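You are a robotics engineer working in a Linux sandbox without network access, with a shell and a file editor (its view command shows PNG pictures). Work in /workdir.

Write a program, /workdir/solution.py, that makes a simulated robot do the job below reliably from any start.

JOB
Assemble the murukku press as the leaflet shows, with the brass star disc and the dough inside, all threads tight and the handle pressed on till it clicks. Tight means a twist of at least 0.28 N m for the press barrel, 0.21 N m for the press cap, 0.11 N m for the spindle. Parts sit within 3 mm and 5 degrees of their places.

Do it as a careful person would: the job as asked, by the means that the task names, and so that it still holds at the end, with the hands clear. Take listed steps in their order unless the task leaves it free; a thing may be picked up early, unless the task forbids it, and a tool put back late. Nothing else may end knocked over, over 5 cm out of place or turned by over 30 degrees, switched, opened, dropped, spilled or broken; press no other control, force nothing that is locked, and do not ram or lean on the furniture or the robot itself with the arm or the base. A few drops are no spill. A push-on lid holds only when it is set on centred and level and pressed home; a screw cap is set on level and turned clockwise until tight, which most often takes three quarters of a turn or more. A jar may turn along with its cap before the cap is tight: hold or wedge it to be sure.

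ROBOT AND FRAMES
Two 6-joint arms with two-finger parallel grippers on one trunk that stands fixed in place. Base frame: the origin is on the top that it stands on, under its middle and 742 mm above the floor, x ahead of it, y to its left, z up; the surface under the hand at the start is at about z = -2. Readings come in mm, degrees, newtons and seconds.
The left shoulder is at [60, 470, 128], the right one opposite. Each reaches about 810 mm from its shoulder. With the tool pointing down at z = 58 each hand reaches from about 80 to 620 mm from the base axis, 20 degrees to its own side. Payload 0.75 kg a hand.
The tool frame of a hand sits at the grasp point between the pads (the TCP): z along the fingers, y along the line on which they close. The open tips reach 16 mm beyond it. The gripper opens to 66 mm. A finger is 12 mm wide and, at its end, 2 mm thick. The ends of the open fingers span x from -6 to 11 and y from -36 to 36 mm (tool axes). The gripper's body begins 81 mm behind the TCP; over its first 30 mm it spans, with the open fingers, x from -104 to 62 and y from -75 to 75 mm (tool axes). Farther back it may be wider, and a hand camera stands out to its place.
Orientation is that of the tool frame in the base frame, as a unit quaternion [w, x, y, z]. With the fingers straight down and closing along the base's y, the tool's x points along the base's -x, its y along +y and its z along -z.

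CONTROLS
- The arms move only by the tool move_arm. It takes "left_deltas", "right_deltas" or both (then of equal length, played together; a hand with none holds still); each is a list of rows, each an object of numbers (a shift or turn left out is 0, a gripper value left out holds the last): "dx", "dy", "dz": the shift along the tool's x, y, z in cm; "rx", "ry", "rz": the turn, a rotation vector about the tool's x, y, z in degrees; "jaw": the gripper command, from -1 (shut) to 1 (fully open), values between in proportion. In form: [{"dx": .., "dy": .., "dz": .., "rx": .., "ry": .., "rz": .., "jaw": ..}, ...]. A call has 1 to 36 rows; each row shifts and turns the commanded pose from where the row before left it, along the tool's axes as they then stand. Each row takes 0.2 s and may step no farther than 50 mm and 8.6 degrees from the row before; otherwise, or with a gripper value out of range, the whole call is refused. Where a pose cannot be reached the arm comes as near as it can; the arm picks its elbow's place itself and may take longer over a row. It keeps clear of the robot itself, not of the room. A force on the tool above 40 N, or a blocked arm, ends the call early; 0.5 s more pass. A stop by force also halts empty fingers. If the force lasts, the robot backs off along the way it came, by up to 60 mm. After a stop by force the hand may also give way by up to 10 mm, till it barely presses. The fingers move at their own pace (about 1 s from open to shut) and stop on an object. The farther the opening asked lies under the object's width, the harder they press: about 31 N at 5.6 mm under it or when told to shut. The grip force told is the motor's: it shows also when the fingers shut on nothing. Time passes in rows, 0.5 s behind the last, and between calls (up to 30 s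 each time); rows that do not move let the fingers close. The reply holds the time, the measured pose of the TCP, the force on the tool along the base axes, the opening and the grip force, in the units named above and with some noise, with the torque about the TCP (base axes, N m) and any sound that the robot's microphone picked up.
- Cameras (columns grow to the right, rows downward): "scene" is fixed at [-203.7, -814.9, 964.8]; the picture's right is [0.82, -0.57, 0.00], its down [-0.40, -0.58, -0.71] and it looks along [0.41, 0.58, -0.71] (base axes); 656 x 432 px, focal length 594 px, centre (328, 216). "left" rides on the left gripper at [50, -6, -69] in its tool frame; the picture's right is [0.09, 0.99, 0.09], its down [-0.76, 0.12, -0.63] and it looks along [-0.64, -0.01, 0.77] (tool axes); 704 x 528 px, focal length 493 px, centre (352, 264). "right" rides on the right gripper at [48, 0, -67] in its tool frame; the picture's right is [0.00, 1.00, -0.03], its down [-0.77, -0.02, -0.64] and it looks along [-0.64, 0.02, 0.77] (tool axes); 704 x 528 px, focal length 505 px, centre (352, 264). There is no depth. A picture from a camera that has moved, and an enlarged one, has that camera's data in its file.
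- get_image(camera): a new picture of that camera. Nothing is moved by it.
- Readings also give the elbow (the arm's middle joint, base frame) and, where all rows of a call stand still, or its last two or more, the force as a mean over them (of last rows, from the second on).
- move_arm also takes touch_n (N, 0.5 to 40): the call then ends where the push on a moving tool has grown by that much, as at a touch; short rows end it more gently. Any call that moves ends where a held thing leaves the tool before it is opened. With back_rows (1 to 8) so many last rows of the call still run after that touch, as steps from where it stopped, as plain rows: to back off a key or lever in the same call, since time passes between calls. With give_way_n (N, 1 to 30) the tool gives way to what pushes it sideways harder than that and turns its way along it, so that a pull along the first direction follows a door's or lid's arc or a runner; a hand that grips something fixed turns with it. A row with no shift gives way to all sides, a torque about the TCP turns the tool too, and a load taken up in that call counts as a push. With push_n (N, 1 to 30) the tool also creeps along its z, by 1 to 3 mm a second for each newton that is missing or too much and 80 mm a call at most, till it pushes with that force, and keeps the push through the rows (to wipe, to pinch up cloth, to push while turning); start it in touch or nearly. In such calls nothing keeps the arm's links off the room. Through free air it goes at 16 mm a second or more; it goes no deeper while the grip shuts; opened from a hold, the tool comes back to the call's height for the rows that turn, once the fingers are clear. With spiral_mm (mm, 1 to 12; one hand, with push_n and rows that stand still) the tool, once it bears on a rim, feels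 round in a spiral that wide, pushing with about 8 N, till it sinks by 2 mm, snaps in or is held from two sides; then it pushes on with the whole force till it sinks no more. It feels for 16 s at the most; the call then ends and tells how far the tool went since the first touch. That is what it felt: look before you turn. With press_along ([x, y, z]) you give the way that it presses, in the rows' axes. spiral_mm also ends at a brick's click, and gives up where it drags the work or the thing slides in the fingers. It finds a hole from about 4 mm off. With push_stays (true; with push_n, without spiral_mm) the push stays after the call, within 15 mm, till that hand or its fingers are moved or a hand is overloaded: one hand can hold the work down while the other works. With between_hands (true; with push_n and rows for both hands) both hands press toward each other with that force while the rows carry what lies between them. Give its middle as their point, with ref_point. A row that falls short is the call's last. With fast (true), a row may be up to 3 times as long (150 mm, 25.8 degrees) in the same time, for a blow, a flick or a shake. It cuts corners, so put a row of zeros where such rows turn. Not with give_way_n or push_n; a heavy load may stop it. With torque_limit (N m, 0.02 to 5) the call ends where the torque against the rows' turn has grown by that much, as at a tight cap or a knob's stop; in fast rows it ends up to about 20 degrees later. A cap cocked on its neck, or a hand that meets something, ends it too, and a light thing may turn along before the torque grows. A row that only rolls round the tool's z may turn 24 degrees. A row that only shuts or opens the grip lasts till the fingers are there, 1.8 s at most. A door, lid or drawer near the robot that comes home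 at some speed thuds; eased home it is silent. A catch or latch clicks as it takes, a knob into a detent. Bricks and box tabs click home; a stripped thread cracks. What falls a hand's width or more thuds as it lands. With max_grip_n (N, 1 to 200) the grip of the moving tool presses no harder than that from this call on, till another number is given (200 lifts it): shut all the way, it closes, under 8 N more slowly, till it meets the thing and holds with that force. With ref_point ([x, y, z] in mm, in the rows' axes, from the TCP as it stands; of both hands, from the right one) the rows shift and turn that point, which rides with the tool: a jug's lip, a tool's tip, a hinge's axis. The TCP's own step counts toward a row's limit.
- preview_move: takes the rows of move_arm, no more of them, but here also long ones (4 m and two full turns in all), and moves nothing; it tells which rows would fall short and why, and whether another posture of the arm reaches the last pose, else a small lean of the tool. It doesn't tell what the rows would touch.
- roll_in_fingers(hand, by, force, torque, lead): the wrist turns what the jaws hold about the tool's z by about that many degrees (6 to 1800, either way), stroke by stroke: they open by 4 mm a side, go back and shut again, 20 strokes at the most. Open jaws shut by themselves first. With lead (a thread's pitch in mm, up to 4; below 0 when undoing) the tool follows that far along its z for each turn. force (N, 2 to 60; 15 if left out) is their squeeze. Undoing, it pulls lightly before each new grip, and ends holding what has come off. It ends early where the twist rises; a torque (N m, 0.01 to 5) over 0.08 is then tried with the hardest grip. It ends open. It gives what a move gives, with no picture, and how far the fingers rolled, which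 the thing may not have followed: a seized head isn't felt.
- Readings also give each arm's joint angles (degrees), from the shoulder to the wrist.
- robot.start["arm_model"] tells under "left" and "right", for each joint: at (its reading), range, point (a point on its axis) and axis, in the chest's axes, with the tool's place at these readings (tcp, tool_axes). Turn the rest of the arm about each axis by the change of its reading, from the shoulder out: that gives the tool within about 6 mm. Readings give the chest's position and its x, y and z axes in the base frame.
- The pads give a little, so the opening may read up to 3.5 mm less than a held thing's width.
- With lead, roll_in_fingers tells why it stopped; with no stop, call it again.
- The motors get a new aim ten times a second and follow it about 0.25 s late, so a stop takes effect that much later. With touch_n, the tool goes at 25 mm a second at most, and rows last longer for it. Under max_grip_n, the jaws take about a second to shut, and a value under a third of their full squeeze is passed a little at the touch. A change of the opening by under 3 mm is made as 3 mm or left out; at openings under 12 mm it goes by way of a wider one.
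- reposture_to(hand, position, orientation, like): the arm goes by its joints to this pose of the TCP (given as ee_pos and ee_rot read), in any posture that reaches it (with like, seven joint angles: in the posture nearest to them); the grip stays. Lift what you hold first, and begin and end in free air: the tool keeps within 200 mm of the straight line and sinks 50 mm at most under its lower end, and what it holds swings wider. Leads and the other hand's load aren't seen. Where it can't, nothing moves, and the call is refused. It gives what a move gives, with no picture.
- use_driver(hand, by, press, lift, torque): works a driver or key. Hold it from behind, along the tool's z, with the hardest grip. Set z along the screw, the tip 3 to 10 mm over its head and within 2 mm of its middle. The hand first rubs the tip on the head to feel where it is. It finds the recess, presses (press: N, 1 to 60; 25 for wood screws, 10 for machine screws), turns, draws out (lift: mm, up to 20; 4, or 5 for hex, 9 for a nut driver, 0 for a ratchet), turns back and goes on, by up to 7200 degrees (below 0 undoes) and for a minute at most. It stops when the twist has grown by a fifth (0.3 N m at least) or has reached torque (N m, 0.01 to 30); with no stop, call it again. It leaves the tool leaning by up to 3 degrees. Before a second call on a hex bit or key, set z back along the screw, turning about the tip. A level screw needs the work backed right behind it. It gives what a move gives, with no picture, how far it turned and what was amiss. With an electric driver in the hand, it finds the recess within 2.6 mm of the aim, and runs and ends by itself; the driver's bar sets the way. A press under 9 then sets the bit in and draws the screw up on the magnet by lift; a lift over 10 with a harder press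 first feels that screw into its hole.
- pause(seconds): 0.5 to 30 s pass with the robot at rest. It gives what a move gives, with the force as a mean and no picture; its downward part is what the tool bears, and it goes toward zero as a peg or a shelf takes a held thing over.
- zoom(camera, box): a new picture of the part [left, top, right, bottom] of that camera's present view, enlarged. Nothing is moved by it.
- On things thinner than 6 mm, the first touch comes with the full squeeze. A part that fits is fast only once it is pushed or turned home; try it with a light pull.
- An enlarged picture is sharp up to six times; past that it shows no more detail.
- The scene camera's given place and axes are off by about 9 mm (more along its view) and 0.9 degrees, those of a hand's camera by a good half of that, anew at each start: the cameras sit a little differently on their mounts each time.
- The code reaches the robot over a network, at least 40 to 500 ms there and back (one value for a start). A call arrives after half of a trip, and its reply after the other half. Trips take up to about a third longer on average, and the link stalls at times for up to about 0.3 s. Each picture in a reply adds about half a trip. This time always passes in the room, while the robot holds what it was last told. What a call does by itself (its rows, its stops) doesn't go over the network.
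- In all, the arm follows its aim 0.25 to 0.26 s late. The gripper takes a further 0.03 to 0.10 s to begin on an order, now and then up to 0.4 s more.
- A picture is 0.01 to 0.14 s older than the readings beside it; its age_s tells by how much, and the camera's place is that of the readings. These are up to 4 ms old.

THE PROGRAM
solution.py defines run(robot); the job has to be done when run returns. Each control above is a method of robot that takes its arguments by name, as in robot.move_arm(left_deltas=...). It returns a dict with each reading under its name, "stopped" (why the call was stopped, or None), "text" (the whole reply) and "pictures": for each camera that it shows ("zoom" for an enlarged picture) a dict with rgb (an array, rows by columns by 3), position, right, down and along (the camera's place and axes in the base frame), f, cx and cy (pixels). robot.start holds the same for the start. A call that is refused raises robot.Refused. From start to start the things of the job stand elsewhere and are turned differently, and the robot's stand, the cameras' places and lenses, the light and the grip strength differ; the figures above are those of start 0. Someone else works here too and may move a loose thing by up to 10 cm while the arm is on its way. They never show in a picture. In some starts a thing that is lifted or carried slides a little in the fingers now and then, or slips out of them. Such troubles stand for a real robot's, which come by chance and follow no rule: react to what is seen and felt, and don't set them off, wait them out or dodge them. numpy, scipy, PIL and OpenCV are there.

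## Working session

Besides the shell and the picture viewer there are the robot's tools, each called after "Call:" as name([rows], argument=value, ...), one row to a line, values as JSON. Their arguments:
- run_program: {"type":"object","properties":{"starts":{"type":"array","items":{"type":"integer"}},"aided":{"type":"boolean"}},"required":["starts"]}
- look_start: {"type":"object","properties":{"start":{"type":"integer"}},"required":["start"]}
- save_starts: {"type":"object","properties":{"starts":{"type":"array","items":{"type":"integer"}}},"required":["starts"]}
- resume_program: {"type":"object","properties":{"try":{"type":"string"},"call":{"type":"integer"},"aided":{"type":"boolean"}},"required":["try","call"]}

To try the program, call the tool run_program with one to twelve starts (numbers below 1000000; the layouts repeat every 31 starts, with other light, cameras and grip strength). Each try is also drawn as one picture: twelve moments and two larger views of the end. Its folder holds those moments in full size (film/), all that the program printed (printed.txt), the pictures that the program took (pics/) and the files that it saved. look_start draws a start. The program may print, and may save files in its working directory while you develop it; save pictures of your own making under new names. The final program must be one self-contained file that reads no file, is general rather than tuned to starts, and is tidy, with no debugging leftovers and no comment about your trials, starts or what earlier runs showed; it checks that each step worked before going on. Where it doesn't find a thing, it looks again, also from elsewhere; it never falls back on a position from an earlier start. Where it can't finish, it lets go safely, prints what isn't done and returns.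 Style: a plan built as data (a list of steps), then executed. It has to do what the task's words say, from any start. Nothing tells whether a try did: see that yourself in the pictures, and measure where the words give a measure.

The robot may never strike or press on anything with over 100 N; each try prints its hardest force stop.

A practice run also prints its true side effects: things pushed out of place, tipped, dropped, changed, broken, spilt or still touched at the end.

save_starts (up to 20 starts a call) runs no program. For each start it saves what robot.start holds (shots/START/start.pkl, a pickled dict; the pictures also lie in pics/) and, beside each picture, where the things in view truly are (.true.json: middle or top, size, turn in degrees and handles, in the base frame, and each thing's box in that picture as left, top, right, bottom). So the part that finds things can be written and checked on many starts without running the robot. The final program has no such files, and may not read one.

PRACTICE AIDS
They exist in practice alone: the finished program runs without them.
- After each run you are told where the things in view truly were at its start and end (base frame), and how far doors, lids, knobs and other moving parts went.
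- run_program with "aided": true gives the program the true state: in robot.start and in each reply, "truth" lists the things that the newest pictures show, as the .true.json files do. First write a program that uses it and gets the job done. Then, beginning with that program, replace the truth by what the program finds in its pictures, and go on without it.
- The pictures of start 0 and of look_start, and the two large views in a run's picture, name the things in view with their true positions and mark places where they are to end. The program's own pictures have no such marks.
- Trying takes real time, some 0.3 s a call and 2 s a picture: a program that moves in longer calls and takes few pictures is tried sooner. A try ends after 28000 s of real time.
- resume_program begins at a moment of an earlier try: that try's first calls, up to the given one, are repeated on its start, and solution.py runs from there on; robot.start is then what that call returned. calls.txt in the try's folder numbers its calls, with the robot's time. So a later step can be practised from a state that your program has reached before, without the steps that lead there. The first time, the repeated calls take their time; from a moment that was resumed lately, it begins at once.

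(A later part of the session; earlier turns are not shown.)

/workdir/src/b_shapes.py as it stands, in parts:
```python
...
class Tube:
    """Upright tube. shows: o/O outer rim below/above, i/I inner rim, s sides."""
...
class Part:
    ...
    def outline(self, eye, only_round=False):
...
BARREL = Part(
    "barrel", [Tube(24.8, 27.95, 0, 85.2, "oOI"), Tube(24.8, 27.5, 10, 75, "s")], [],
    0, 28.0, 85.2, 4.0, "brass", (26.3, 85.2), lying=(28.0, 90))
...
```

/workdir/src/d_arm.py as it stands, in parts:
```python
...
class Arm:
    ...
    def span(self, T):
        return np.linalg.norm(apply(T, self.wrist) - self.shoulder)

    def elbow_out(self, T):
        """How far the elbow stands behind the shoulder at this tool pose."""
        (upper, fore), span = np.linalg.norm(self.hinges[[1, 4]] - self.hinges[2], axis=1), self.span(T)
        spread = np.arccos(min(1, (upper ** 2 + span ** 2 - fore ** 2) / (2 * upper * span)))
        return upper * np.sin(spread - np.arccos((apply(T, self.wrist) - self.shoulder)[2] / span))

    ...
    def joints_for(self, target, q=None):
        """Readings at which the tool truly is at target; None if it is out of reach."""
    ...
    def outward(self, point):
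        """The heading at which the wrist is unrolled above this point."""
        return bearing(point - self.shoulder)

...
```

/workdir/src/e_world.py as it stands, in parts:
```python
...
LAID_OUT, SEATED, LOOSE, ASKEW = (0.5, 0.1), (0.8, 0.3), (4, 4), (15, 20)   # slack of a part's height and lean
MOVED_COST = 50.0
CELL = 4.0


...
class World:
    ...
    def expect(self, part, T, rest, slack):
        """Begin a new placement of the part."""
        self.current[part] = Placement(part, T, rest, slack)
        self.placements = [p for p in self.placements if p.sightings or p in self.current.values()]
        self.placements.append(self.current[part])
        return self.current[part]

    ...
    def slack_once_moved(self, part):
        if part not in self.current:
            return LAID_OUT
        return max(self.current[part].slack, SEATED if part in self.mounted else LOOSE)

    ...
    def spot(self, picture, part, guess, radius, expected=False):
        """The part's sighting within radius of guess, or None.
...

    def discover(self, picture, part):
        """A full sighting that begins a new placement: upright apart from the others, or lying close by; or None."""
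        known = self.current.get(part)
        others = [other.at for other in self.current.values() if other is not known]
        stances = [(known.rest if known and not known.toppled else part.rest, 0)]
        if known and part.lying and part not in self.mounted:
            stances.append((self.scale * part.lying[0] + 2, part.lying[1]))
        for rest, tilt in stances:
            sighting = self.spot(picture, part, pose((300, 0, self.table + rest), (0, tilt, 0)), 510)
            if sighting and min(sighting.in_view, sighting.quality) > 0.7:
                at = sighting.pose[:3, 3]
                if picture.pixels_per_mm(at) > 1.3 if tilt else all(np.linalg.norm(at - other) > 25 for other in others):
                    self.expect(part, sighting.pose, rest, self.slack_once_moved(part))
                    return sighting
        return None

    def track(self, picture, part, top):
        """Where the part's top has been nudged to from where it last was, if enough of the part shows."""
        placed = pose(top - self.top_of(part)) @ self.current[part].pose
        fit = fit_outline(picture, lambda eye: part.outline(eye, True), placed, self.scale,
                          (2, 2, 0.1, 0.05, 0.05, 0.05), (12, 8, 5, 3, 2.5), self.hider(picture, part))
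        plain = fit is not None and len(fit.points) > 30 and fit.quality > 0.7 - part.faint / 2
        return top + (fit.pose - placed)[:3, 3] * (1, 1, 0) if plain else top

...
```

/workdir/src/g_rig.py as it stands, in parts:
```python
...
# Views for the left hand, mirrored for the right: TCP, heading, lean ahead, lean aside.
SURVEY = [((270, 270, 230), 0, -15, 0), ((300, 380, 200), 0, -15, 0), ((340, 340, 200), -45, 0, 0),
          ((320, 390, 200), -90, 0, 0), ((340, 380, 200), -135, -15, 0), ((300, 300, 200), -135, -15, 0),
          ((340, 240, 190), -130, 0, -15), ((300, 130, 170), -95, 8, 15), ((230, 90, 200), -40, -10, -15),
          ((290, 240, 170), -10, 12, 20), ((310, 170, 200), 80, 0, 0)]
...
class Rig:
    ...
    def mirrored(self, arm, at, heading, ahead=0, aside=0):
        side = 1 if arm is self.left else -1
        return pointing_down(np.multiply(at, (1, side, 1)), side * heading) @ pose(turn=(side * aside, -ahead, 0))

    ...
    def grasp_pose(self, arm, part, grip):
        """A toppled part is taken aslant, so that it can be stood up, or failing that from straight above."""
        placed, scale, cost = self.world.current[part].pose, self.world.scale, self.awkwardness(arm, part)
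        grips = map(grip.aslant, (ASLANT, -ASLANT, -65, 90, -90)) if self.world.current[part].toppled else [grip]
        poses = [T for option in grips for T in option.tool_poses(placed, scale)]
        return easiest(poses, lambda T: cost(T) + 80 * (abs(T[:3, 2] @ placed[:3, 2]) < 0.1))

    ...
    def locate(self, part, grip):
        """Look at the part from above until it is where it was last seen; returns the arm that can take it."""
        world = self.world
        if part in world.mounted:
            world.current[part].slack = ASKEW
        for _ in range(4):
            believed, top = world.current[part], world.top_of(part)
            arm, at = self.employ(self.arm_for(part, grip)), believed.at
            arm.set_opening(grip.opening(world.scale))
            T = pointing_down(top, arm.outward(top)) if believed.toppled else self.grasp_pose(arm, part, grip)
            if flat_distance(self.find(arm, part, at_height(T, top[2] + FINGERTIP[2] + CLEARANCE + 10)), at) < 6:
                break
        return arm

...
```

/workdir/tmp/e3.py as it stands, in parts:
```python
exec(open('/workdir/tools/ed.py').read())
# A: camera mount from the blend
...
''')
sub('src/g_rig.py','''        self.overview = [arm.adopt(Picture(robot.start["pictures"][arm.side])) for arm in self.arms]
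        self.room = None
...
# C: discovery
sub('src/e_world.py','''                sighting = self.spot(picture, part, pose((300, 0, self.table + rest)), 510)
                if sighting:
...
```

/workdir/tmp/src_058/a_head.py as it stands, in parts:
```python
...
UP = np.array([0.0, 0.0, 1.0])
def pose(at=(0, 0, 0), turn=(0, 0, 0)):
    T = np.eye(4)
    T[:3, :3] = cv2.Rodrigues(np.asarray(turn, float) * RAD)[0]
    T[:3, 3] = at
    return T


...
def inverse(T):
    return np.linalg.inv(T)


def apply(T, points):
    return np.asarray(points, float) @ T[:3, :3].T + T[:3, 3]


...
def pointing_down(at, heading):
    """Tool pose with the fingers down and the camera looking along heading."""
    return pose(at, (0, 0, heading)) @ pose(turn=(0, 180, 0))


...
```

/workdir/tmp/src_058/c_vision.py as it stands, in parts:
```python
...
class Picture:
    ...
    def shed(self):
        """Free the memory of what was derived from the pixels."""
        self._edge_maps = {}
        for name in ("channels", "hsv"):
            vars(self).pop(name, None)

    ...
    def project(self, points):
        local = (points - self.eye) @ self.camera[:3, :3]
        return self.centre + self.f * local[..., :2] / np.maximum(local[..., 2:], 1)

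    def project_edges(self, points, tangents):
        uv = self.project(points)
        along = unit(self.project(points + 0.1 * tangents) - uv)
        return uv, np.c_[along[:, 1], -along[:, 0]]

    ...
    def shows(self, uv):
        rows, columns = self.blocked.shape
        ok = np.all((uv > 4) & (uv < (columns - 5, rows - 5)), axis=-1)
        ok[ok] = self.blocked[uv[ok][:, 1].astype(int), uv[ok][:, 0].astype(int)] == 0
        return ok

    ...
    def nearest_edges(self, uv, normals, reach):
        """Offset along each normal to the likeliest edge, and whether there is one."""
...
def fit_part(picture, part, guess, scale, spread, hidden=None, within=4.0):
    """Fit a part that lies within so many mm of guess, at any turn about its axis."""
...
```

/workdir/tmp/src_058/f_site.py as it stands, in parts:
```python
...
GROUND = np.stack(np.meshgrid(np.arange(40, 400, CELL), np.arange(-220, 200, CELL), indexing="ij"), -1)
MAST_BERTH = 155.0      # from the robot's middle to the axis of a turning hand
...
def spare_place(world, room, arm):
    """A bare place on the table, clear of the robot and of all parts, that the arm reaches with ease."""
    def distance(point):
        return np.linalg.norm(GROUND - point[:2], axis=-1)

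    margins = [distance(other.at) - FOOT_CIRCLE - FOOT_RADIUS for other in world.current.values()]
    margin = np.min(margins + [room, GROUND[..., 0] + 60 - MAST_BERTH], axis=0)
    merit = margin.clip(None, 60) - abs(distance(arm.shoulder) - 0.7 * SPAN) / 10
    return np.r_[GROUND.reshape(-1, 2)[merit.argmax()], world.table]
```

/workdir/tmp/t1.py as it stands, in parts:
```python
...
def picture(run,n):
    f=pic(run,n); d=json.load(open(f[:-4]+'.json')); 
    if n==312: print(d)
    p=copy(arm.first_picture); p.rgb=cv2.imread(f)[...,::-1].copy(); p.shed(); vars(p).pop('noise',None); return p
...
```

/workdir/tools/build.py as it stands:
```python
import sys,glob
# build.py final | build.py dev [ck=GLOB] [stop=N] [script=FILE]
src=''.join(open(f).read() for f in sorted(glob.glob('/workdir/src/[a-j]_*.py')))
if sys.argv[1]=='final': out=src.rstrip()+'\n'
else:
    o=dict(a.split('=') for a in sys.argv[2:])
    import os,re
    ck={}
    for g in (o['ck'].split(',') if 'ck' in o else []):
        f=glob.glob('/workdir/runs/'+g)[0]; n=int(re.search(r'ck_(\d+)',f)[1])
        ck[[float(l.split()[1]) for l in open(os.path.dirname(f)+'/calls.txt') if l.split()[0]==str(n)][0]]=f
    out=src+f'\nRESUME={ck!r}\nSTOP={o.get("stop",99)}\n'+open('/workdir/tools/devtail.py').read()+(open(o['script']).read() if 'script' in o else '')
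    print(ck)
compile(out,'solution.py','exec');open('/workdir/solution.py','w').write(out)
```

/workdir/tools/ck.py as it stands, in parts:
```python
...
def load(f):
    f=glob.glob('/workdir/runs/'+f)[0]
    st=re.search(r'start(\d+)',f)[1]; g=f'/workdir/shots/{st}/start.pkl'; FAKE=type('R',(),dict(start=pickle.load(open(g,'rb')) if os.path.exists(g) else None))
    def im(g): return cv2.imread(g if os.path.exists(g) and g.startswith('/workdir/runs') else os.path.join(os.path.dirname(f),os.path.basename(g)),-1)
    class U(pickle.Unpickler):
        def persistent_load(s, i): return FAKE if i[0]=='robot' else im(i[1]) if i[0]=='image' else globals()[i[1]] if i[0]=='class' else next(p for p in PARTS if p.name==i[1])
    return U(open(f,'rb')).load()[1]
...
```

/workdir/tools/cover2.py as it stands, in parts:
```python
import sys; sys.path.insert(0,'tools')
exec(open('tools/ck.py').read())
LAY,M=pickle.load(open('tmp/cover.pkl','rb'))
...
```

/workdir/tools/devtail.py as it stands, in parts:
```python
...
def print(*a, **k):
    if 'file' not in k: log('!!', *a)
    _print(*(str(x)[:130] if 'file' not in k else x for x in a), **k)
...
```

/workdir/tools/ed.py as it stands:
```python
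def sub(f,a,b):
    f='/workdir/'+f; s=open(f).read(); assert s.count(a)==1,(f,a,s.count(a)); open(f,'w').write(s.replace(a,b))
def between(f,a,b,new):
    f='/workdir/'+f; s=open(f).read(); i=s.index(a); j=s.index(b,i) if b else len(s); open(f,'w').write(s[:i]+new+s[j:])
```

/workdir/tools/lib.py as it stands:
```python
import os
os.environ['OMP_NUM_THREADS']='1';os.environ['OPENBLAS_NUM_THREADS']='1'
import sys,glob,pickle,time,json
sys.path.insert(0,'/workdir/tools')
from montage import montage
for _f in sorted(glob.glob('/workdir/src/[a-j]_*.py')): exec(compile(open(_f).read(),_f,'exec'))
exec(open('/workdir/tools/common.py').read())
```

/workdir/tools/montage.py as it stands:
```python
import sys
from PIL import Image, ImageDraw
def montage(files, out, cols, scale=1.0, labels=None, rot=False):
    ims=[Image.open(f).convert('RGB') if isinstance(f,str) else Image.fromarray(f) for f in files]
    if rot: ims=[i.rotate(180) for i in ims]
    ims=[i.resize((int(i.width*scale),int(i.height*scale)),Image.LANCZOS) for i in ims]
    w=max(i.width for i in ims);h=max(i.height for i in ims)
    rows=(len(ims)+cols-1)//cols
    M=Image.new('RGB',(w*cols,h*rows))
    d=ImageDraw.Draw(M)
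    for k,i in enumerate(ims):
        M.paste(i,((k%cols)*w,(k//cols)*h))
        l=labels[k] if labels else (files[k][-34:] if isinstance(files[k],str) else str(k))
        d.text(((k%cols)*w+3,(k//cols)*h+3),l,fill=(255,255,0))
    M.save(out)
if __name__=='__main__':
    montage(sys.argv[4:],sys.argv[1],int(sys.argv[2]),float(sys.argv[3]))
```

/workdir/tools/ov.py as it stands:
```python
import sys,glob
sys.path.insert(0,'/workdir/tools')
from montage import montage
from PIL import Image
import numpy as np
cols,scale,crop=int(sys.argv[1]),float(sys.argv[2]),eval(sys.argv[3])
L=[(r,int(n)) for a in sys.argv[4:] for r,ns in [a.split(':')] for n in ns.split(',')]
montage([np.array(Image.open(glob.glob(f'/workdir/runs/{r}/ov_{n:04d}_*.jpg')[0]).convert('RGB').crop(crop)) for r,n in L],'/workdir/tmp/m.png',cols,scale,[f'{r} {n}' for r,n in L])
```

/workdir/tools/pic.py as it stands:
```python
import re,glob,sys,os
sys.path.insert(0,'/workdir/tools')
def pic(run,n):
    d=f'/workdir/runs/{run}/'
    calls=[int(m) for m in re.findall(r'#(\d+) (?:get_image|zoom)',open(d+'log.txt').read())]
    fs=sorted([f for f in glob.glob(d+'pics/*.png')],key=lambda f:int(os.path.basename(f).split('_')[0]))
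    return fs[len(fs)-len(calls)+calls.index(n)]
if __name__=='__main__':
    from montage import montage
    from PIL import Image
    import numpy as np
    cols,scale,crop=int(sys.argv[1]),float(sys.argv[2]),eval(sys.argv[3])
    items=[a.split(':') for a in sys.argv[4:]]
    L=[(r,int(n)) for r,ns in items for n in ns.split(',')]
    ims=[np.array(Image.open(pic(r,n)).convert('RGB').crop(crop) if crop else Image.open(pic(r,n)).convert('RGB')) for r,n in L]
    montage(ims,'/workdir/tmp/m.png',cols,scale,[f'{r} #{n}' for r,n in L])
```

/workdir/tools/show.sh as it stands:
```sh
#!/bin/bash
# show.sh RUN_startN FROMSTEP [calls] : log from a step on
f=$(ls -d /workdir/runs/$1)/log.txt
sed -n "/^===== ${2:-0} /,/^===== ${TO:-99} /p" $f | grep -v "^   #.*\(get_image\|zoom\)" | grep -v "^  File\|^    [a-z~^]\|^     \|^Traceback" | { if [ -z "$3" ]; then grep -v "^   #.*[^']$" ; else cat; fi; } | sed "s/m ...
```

View /workdir/tmp/m.png

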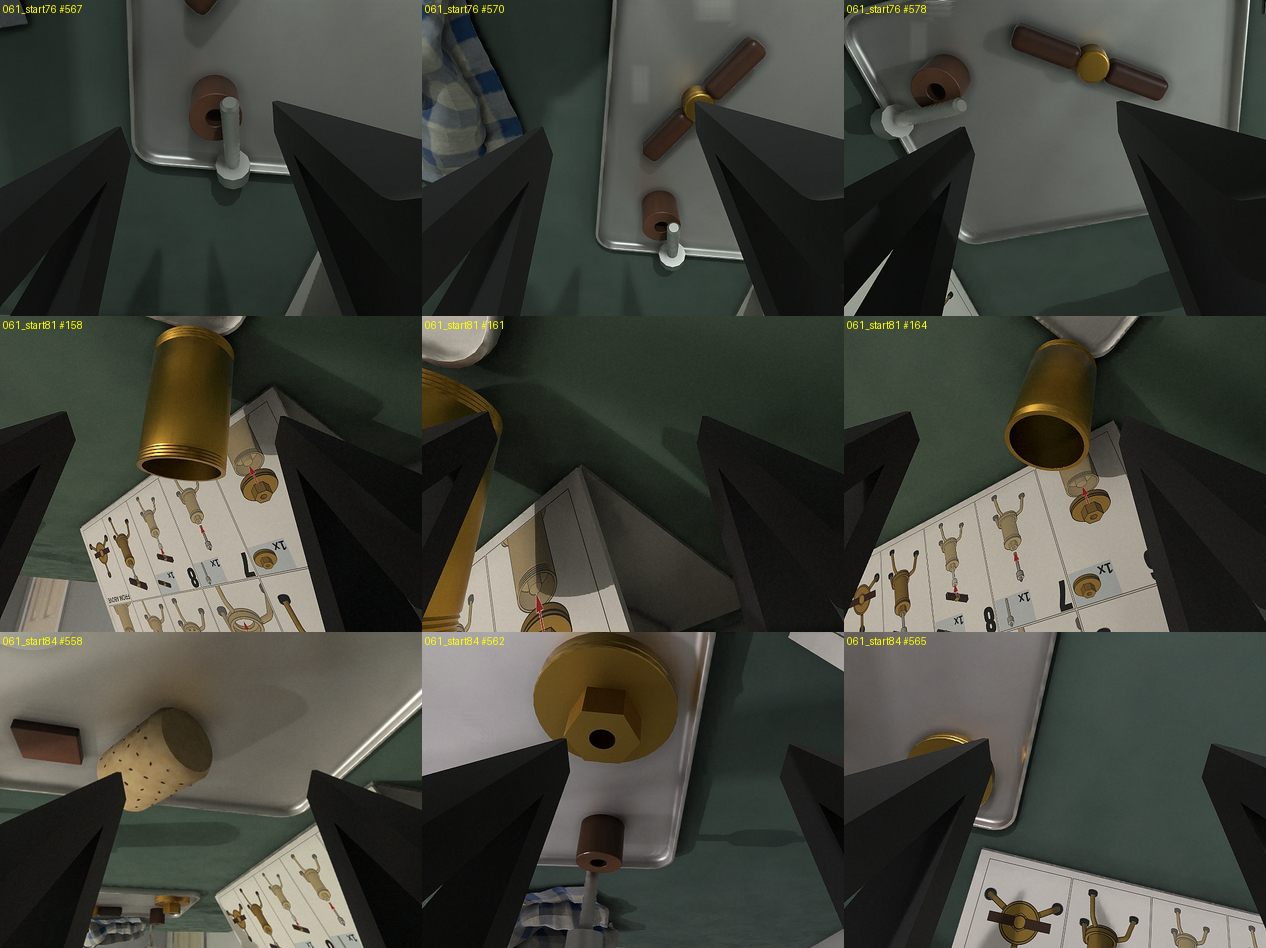

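```bash
cd /workdir && W=170 tools/show.sh 061_start81 3 c | sed -n '/#137 /,/#165 /p' | cut -c1-150 | grep -v "mv 2}" | head -40; python tools/ov.py 2 0.7 None 061_start81:158 061_start84:558
```

```text
 settled 11 calls, miss [-.41 -.45 .8 .01 .34 .52]
 #142 t303 mv 2, 'max_grip_n': 200.0} p[304.1, 260.0, 36.1] F[-4.7, 8.8, .6] M[-.27, -.18, -.04] o52.5 g33.2 
 #143 t304 mv 5} p[302.1, 261.7, 57.0] F[0.3, -2.2, -13.9] M[-.14, -.18, -.1] o52.5 g33.0 
 #144 t312 mv 36} p[344.1, 195.7, 131.2] F[5.3, -13.2, -8.3] M[0.02, -.16, .28] o52.5 g32.6 
 #145 t314 mv 7} p[346.1, 191.9, 90.2] F[1.3, -1.7, 6.0] M[0.15, .38, -.05] o52.5 g32.8 
 LOAD barrel foot [-52.27 -.52 37.51] lean [52.17 .41] moved [-.13 -.27 -.61] q .97 .97 2 vs truth (([-4.43, 1.49, .95]), 179)
 #147 t317 mv 8} p[347.0, 189.8, 63.6] F[-1.5, -1.3, 9.3] M[0.29, .34, -.01] o52.5 g32.8 
 settled 4 calls, miss [3.96 -4.35 10.35 -.35 -1.05 -.75]
 #152 t323 mv 9} p[349.9, 187.2, 61.2] F[-1.3, 4.8, 19.2] M[0.27, .13, -.03] o52.5 g32.9 
 DIP 10.1 [0.9 -.81 -1.07]
 MOVED press barrel [370.0, 191.0, 42.0] [375.0, 191.0, 37.0] 164
 #153 t324 mv 2, 'max_grip_n': 200.0} p[347.6, 191.1, 48.2] F[1.2, -1.0, 3.8] M[-.16, -.31, -.03] o64.5 g0.0 
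 #155 t326 mv 2, 'max_grip_n': 200.0} p[348.4, 192.8, 47.1] F[4.4, -2.4, .0] M[0.21, .28, -.12] o64.5 g0.1 
 #156 t335 mv 36} p[326.0, 235.6, 122.3] F[8.8, -9.8, -.5] M[0.3, .22, .01] o64.5 g0.0 
 #157 t336 mv 1} p[326.0, 235.5, 122.3] F[10.5, -10.1, .0] M[0.3, .19, .0] o64.5 g0.0 
 seen barrel:0.86/0.9 | cost 270.7 s .944 table -8.2 new ['barrel'] 9.7s
 #159 t347 mv 2, 'max_grip_n': 200.0} p[326.0, 235.6, 122.3] F[9.5, -10.2, .0] M[0.27, .15, .01] o64.5 g0.1 
 MOVED press barrel [375.0, 191.0, 37.0] [387.0, 189.0, 38.0] 152
 #160 t351 mv 14} p[411.2, 256.3, 46.5] F[-12.6, 7.7, -1.0] M[-.21, -.23, -.04] o64.5 g0.0 
 seen | cost 270.7 s .944 table -8.2 new [] 5.4s
 MISSED barrel 161
== checkpoint miss 161 real 503 s
 MOVED press barrel [387.0, 189.0, 38.0] [376.0, 191.0, 37.0] 164
 #162 t361 mv 18} p[412.7, 258.7, 158.0] F[0.2, -1.8, -7.2] M[-.06, -.34, .03] o64.5 g0.1 
 #163 t363 mv 9} p[335.1, 194.9, 162.0] F[10.5, -8.4, .2] M[0.02, .11, -.06] o64.5 g0.0 
 seen | cost 270.7 s .944 table -8.2 new [] 8.2s
 MISSED barrel 164
== checkpoint miss 164 real 523 s
 #165 t375 mv 13} p[347.8, 67.1, 160.5] F[-11.0, 16.1, -5.4] M[-.21, -.26, -.04] o64.5 g0.1 
```

View /workdir/tmp/m.png

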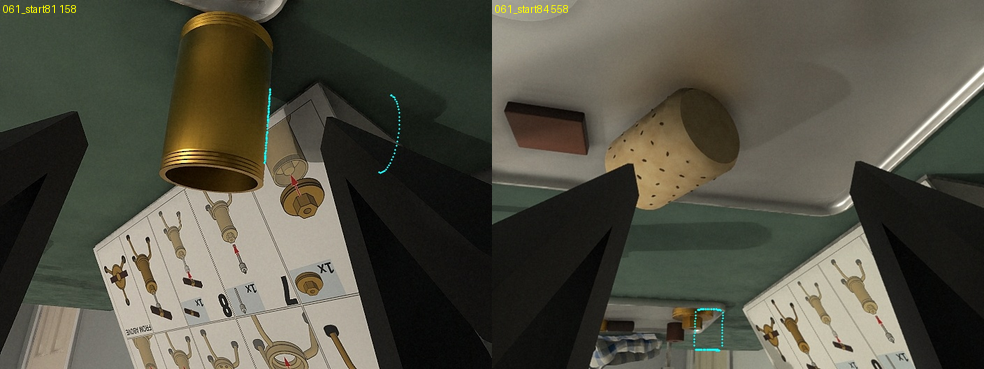

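```bash
cd /workdir && cat > /tmp/t.py <<'EOF'
import sys; sys.path.insert(0,'tools')
exec(open('tools/ck.py').read())
NEW=replace(BARREL,round_solids=[Tube(24.8,27.95,0,85.2,"oOIs")]); SIDE=replace(BARREL,round_solids=[Tube(24.8,27.95,0,85.2,"s")])
O=[];Q=[]
for f in sorted(glob.glob('runs/057*/ck_*_s8.pkl')+glob.glob('runs/061*/ck_*_s8.pkl')):
    rig=load(f[5:]); w=rig.world
    for P in w.placements:
        if P.part is BARREL:
            for s in P.sightings:
                p=s.picture; a=fit_part(p,BARREL,P.pose,w.scale,(10,10,10,2,2,10),None,1); b=fit_part(p,NEW,P.pose,w.scale,(10,10,10,2,2,10),None,1)
                if not a or not b or a.quality<.8: continue
                pts,t=SIDE.outline(apply(inverse(a.pose),p.eye)/w.scale)
                if len(pts):
                    X=apply(a.pose,w.scale*pts); uv,n=p.project_edges(X,t@a.pose[:3,:3].T); ok=p.shows(uv)
                    off,found=p.nearest_edges(uv,n,3); rate=((p.project(apply(a.pose,w.scale*pts*(1+1/27.95,1+1/27.95,1)))-uv)*n).sum(1)
                    if (ok&found).sum()>16: O.append(np.mean((off/rate)[ok&found]))
                Q.append((P.toppled,a.quality,b.quality,np.linalg.norm(apply(a.pose,85*UP)-apply(b.pose,85*UP)))); p.shed()
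Q=np.array(Q);print(len(O),np.median(O),np.std(O))
for k in (0,1): q=Q[Q[:,0]==k]; print(k,len(q),q.mean(0),q.min(0),q.max(0))
EOF
python /tmp/t.py
```

```text
239 -0.04527718677438755 0.13819017783286205
0 287 [0.   0.95 0.94 0.22] [0.   0.81 0.48 0.  ] [0.   1.   1.   3.45]
1 15 [1.   0.92 0.91 0.27] [1.   0.8  0.7  0.01] [1.   1.   0.99 1.88]
```

```bash
cd /workdir && cat > /tmp/e.py <<'EOF'
exec(open('tools/ed.py').read())
sub('src/b_shapes.py', '''[Tube(24.8, 27.95, 0, 85.2, "oOI"), Tube(24.8, 27.5, 10, 75, "s")]''', '''[Tube(24.8, 27.95, 0, 85.2, "oOIs")]''')
between('src/g_rig.py', 'SURVEY = ', 'PARKED', '''SURVEY = [((270, 270, 230), 0, -15, 0), ((350, 330, 240), 0, -15, 0), ((300, 380, 200), 0, -15, 0),
          ((340, 340, 200), -45, 0, 0), ((320, 390, 200), -90, 0, 0), ((340, 380, 200), -135, -15, 0),
          ((300, 300, 200), -135, -15, 0), ((255, 250, 200), -130, -15, 0), ((340, 240, 190), -130, 0, -15),
          ((300, 130, 170), -95, 8, 15), ((230, 90, 200), -40, -10, -15), ((290, 240, 170), -10, 12, 20),
          ((250, 200, 200), 100, -15, 0), ((310, 170, 200), 80, 0, 0)]
''')
between('src/e_world.py', '    def discover(self', '    def track(self', '''    def discover(self, picture, part):
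        """A full sighting of the part anywhere apart from the others, which begins a new placement; or None."""
        known = self.current.get(part)
        others = [other.at for other in self.current.values() if other is not known]
        stances = [(known.rest if known and not known.toppled else part.rest, 0)]
        if known and part.lying and part not in self.mounted:
            stances.append((self.scale * part.lying[0] + 2, part.lying[1]))
        for rest, tilt in stances:
            sighting = self.spot(picture, part, pose((300, 0, self.table + rest), (0, tilt, 0)), 510)
            if sighting and min(sighting.in_view, sighting.quality) > 0.7:
                at = sighting.pose[:3, 3]
                apart = tilt or all(np.linalg.norm(at - other) > 25 for other in others)
                if apart and np.linalg.norm(at - picture.eye) < SIGHT:
                    self.expect(part, sighting.pose, rest, self.slack_once_moved(part))
                    return sighting
        return None

''')
sub('src/e_world.py', 'MOVED_COST = 50.0\n', 'MOVED_COST = 50.0\nSIGHT = 420.0       # farther from the camera, a part cannot be told from clutter\n')
sub('src/g_rig.py', '''            T = pointing_down(top, arm.outward(top)) if believed.toppled else self.grasp_pose(arm, part, grip)
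''', '''            standing = believed.sightings and not believed.toppled
            T = self.grasp_pose(arm, part, grip) if standing else pointing_down(top, arm.outward(top))
''')
sub('src/f_site.py', '''    margin = np.min(margins + [room, GROUND[..., 0] + 60 - MAST_BERTH], axis=0)
''', '''    inside = np.minimum(GROUND - GROUND[0, 0], GROUND[-1, -1] - GROUND).min(-1)
    margin = np.min(margins + [room, inside, GROUND[..., 0] + 60 - MAST_BERTH], axis=0)
''')
EOF
python /tmp/e.py; cat > /tmp/t.py <<'EOF'
import sys; sys.path.insert(0,'tools')
exec(open('tools/ck.py').read())
rig=load('061_start81/ck_*_s2.pkl')
for arm in rig.arms:
    print([(round(arm.elbow_out(T)),round(arm.span(T)),arm.joints_for(T)[4:].round().tolist()) for T in [rig.mirrored(arm,*v) for v in SURVEY]])
ims=[]
for f in sorted(glob.glob('runs/061*/ck_*_s2.pkl')+glob.glob('runs/057*/ck_*_s2.pkl'))[:20]:
    rig=load(f[5:]); im=cv2.cvtColor((rig.room.clip(0,60)*4).astype(np.uint8),cv2.COLOR_GRAY2BGR); im=cv2.resize(im,None,fx=2,fy=2)
    px=lambda p:tuple(int(v) for v in ((p[:2]-GROUND[0,0])/CELL*2)[::-1])
    for arm,c in zip(rig.arms,((0,255,0),(0,0,255))): cv2.circle(im,px(spare_place(rig.world,rig.room,arm)),14,c,1)
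    cv2.circle(im,px(rig.site),40,(255,0,0),1); cv2.putText(im,f[14:16],(2,12),0,.4,(0,255,255)); ims.append(im)
cv2.imwrite('tmp/m.png',np.vstack([np.hstack(ims[i:i+5]) for i in range(0,20,5)]))
EOF
python /tmp/t.py
```

```text
[(-30, 442, [99.0, 41.0]), (-69, 479, [104.0, 26.0]), (-8, 404, [96.0, 20.0]), (-11, 411, [83.0, -17.0]), (26, 385, [83.0, -70.0]), (23, 381, [77.0, -102.0]), (7, 393, [82.0, -85.0]), (-9, 405, [86.0, -68.0]), (-15, 402, [64.0, -88.0]), (-135, 491, [87.0, -46.0]), (-171, 539, [107.0, 31.0]), (34, 340, [54.0, 24.0]), (13, 389, [68.0, 151.0]), (-91, 476, [85.0, 133.0])]
[(-30, 442, [98.0, 39.0]), (-69, 479, [104.0, 24.0]), (-8, 404, [95.0, 18.0]), (-11, 411, [82.0, -19.0]), (26, 385, [82.0, -72.0]), (23, 381, [77.0, -104.0]), (7, 393, [81.0, -86.0]), (-9, 405, [86.0, -70.0]), (-15, 402, [64.0, -90.0]), (-135, 491, [87.0, -48.0]), (-171, 539, [106.0, 29.0]), (34, 340, [54.0, 23.0]), (13, 388, [68.0, 150.0]), (-91, 476, [85.0, 131.0])]
```

View /workdir/tmp/m.png

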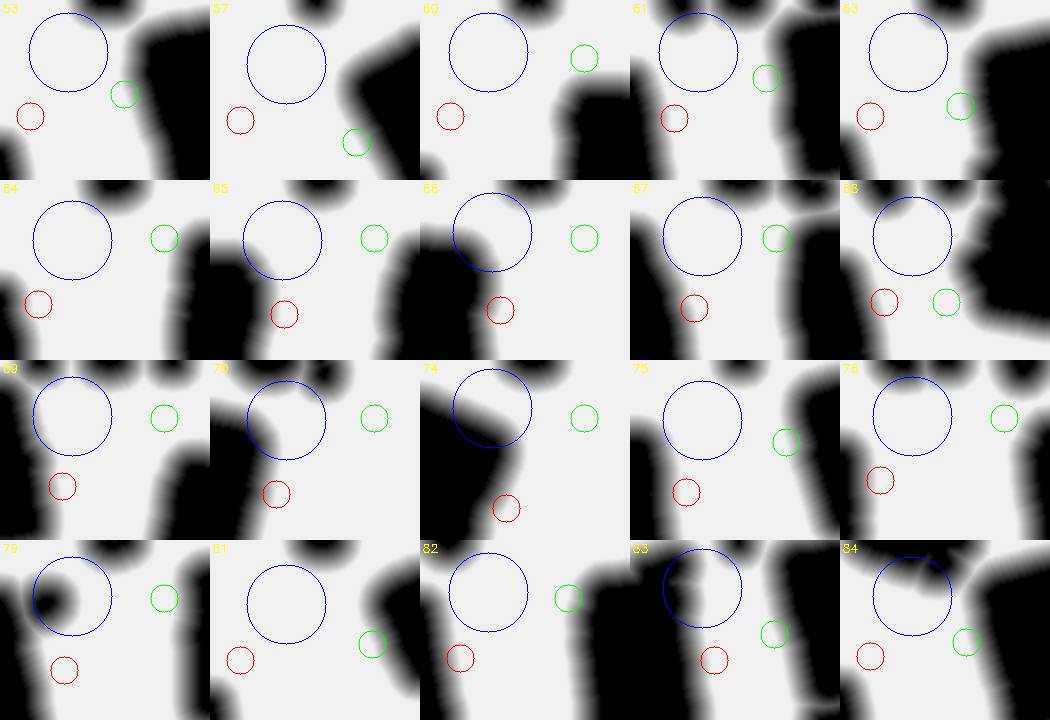

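```bash
cd /workdir && rm -rf runs/058_* runs/059_* && python tools/build.py dev && awk 'length>120{print FILENAME": "FNR}' src/[a-j]_*.py
```

```text
{}
```

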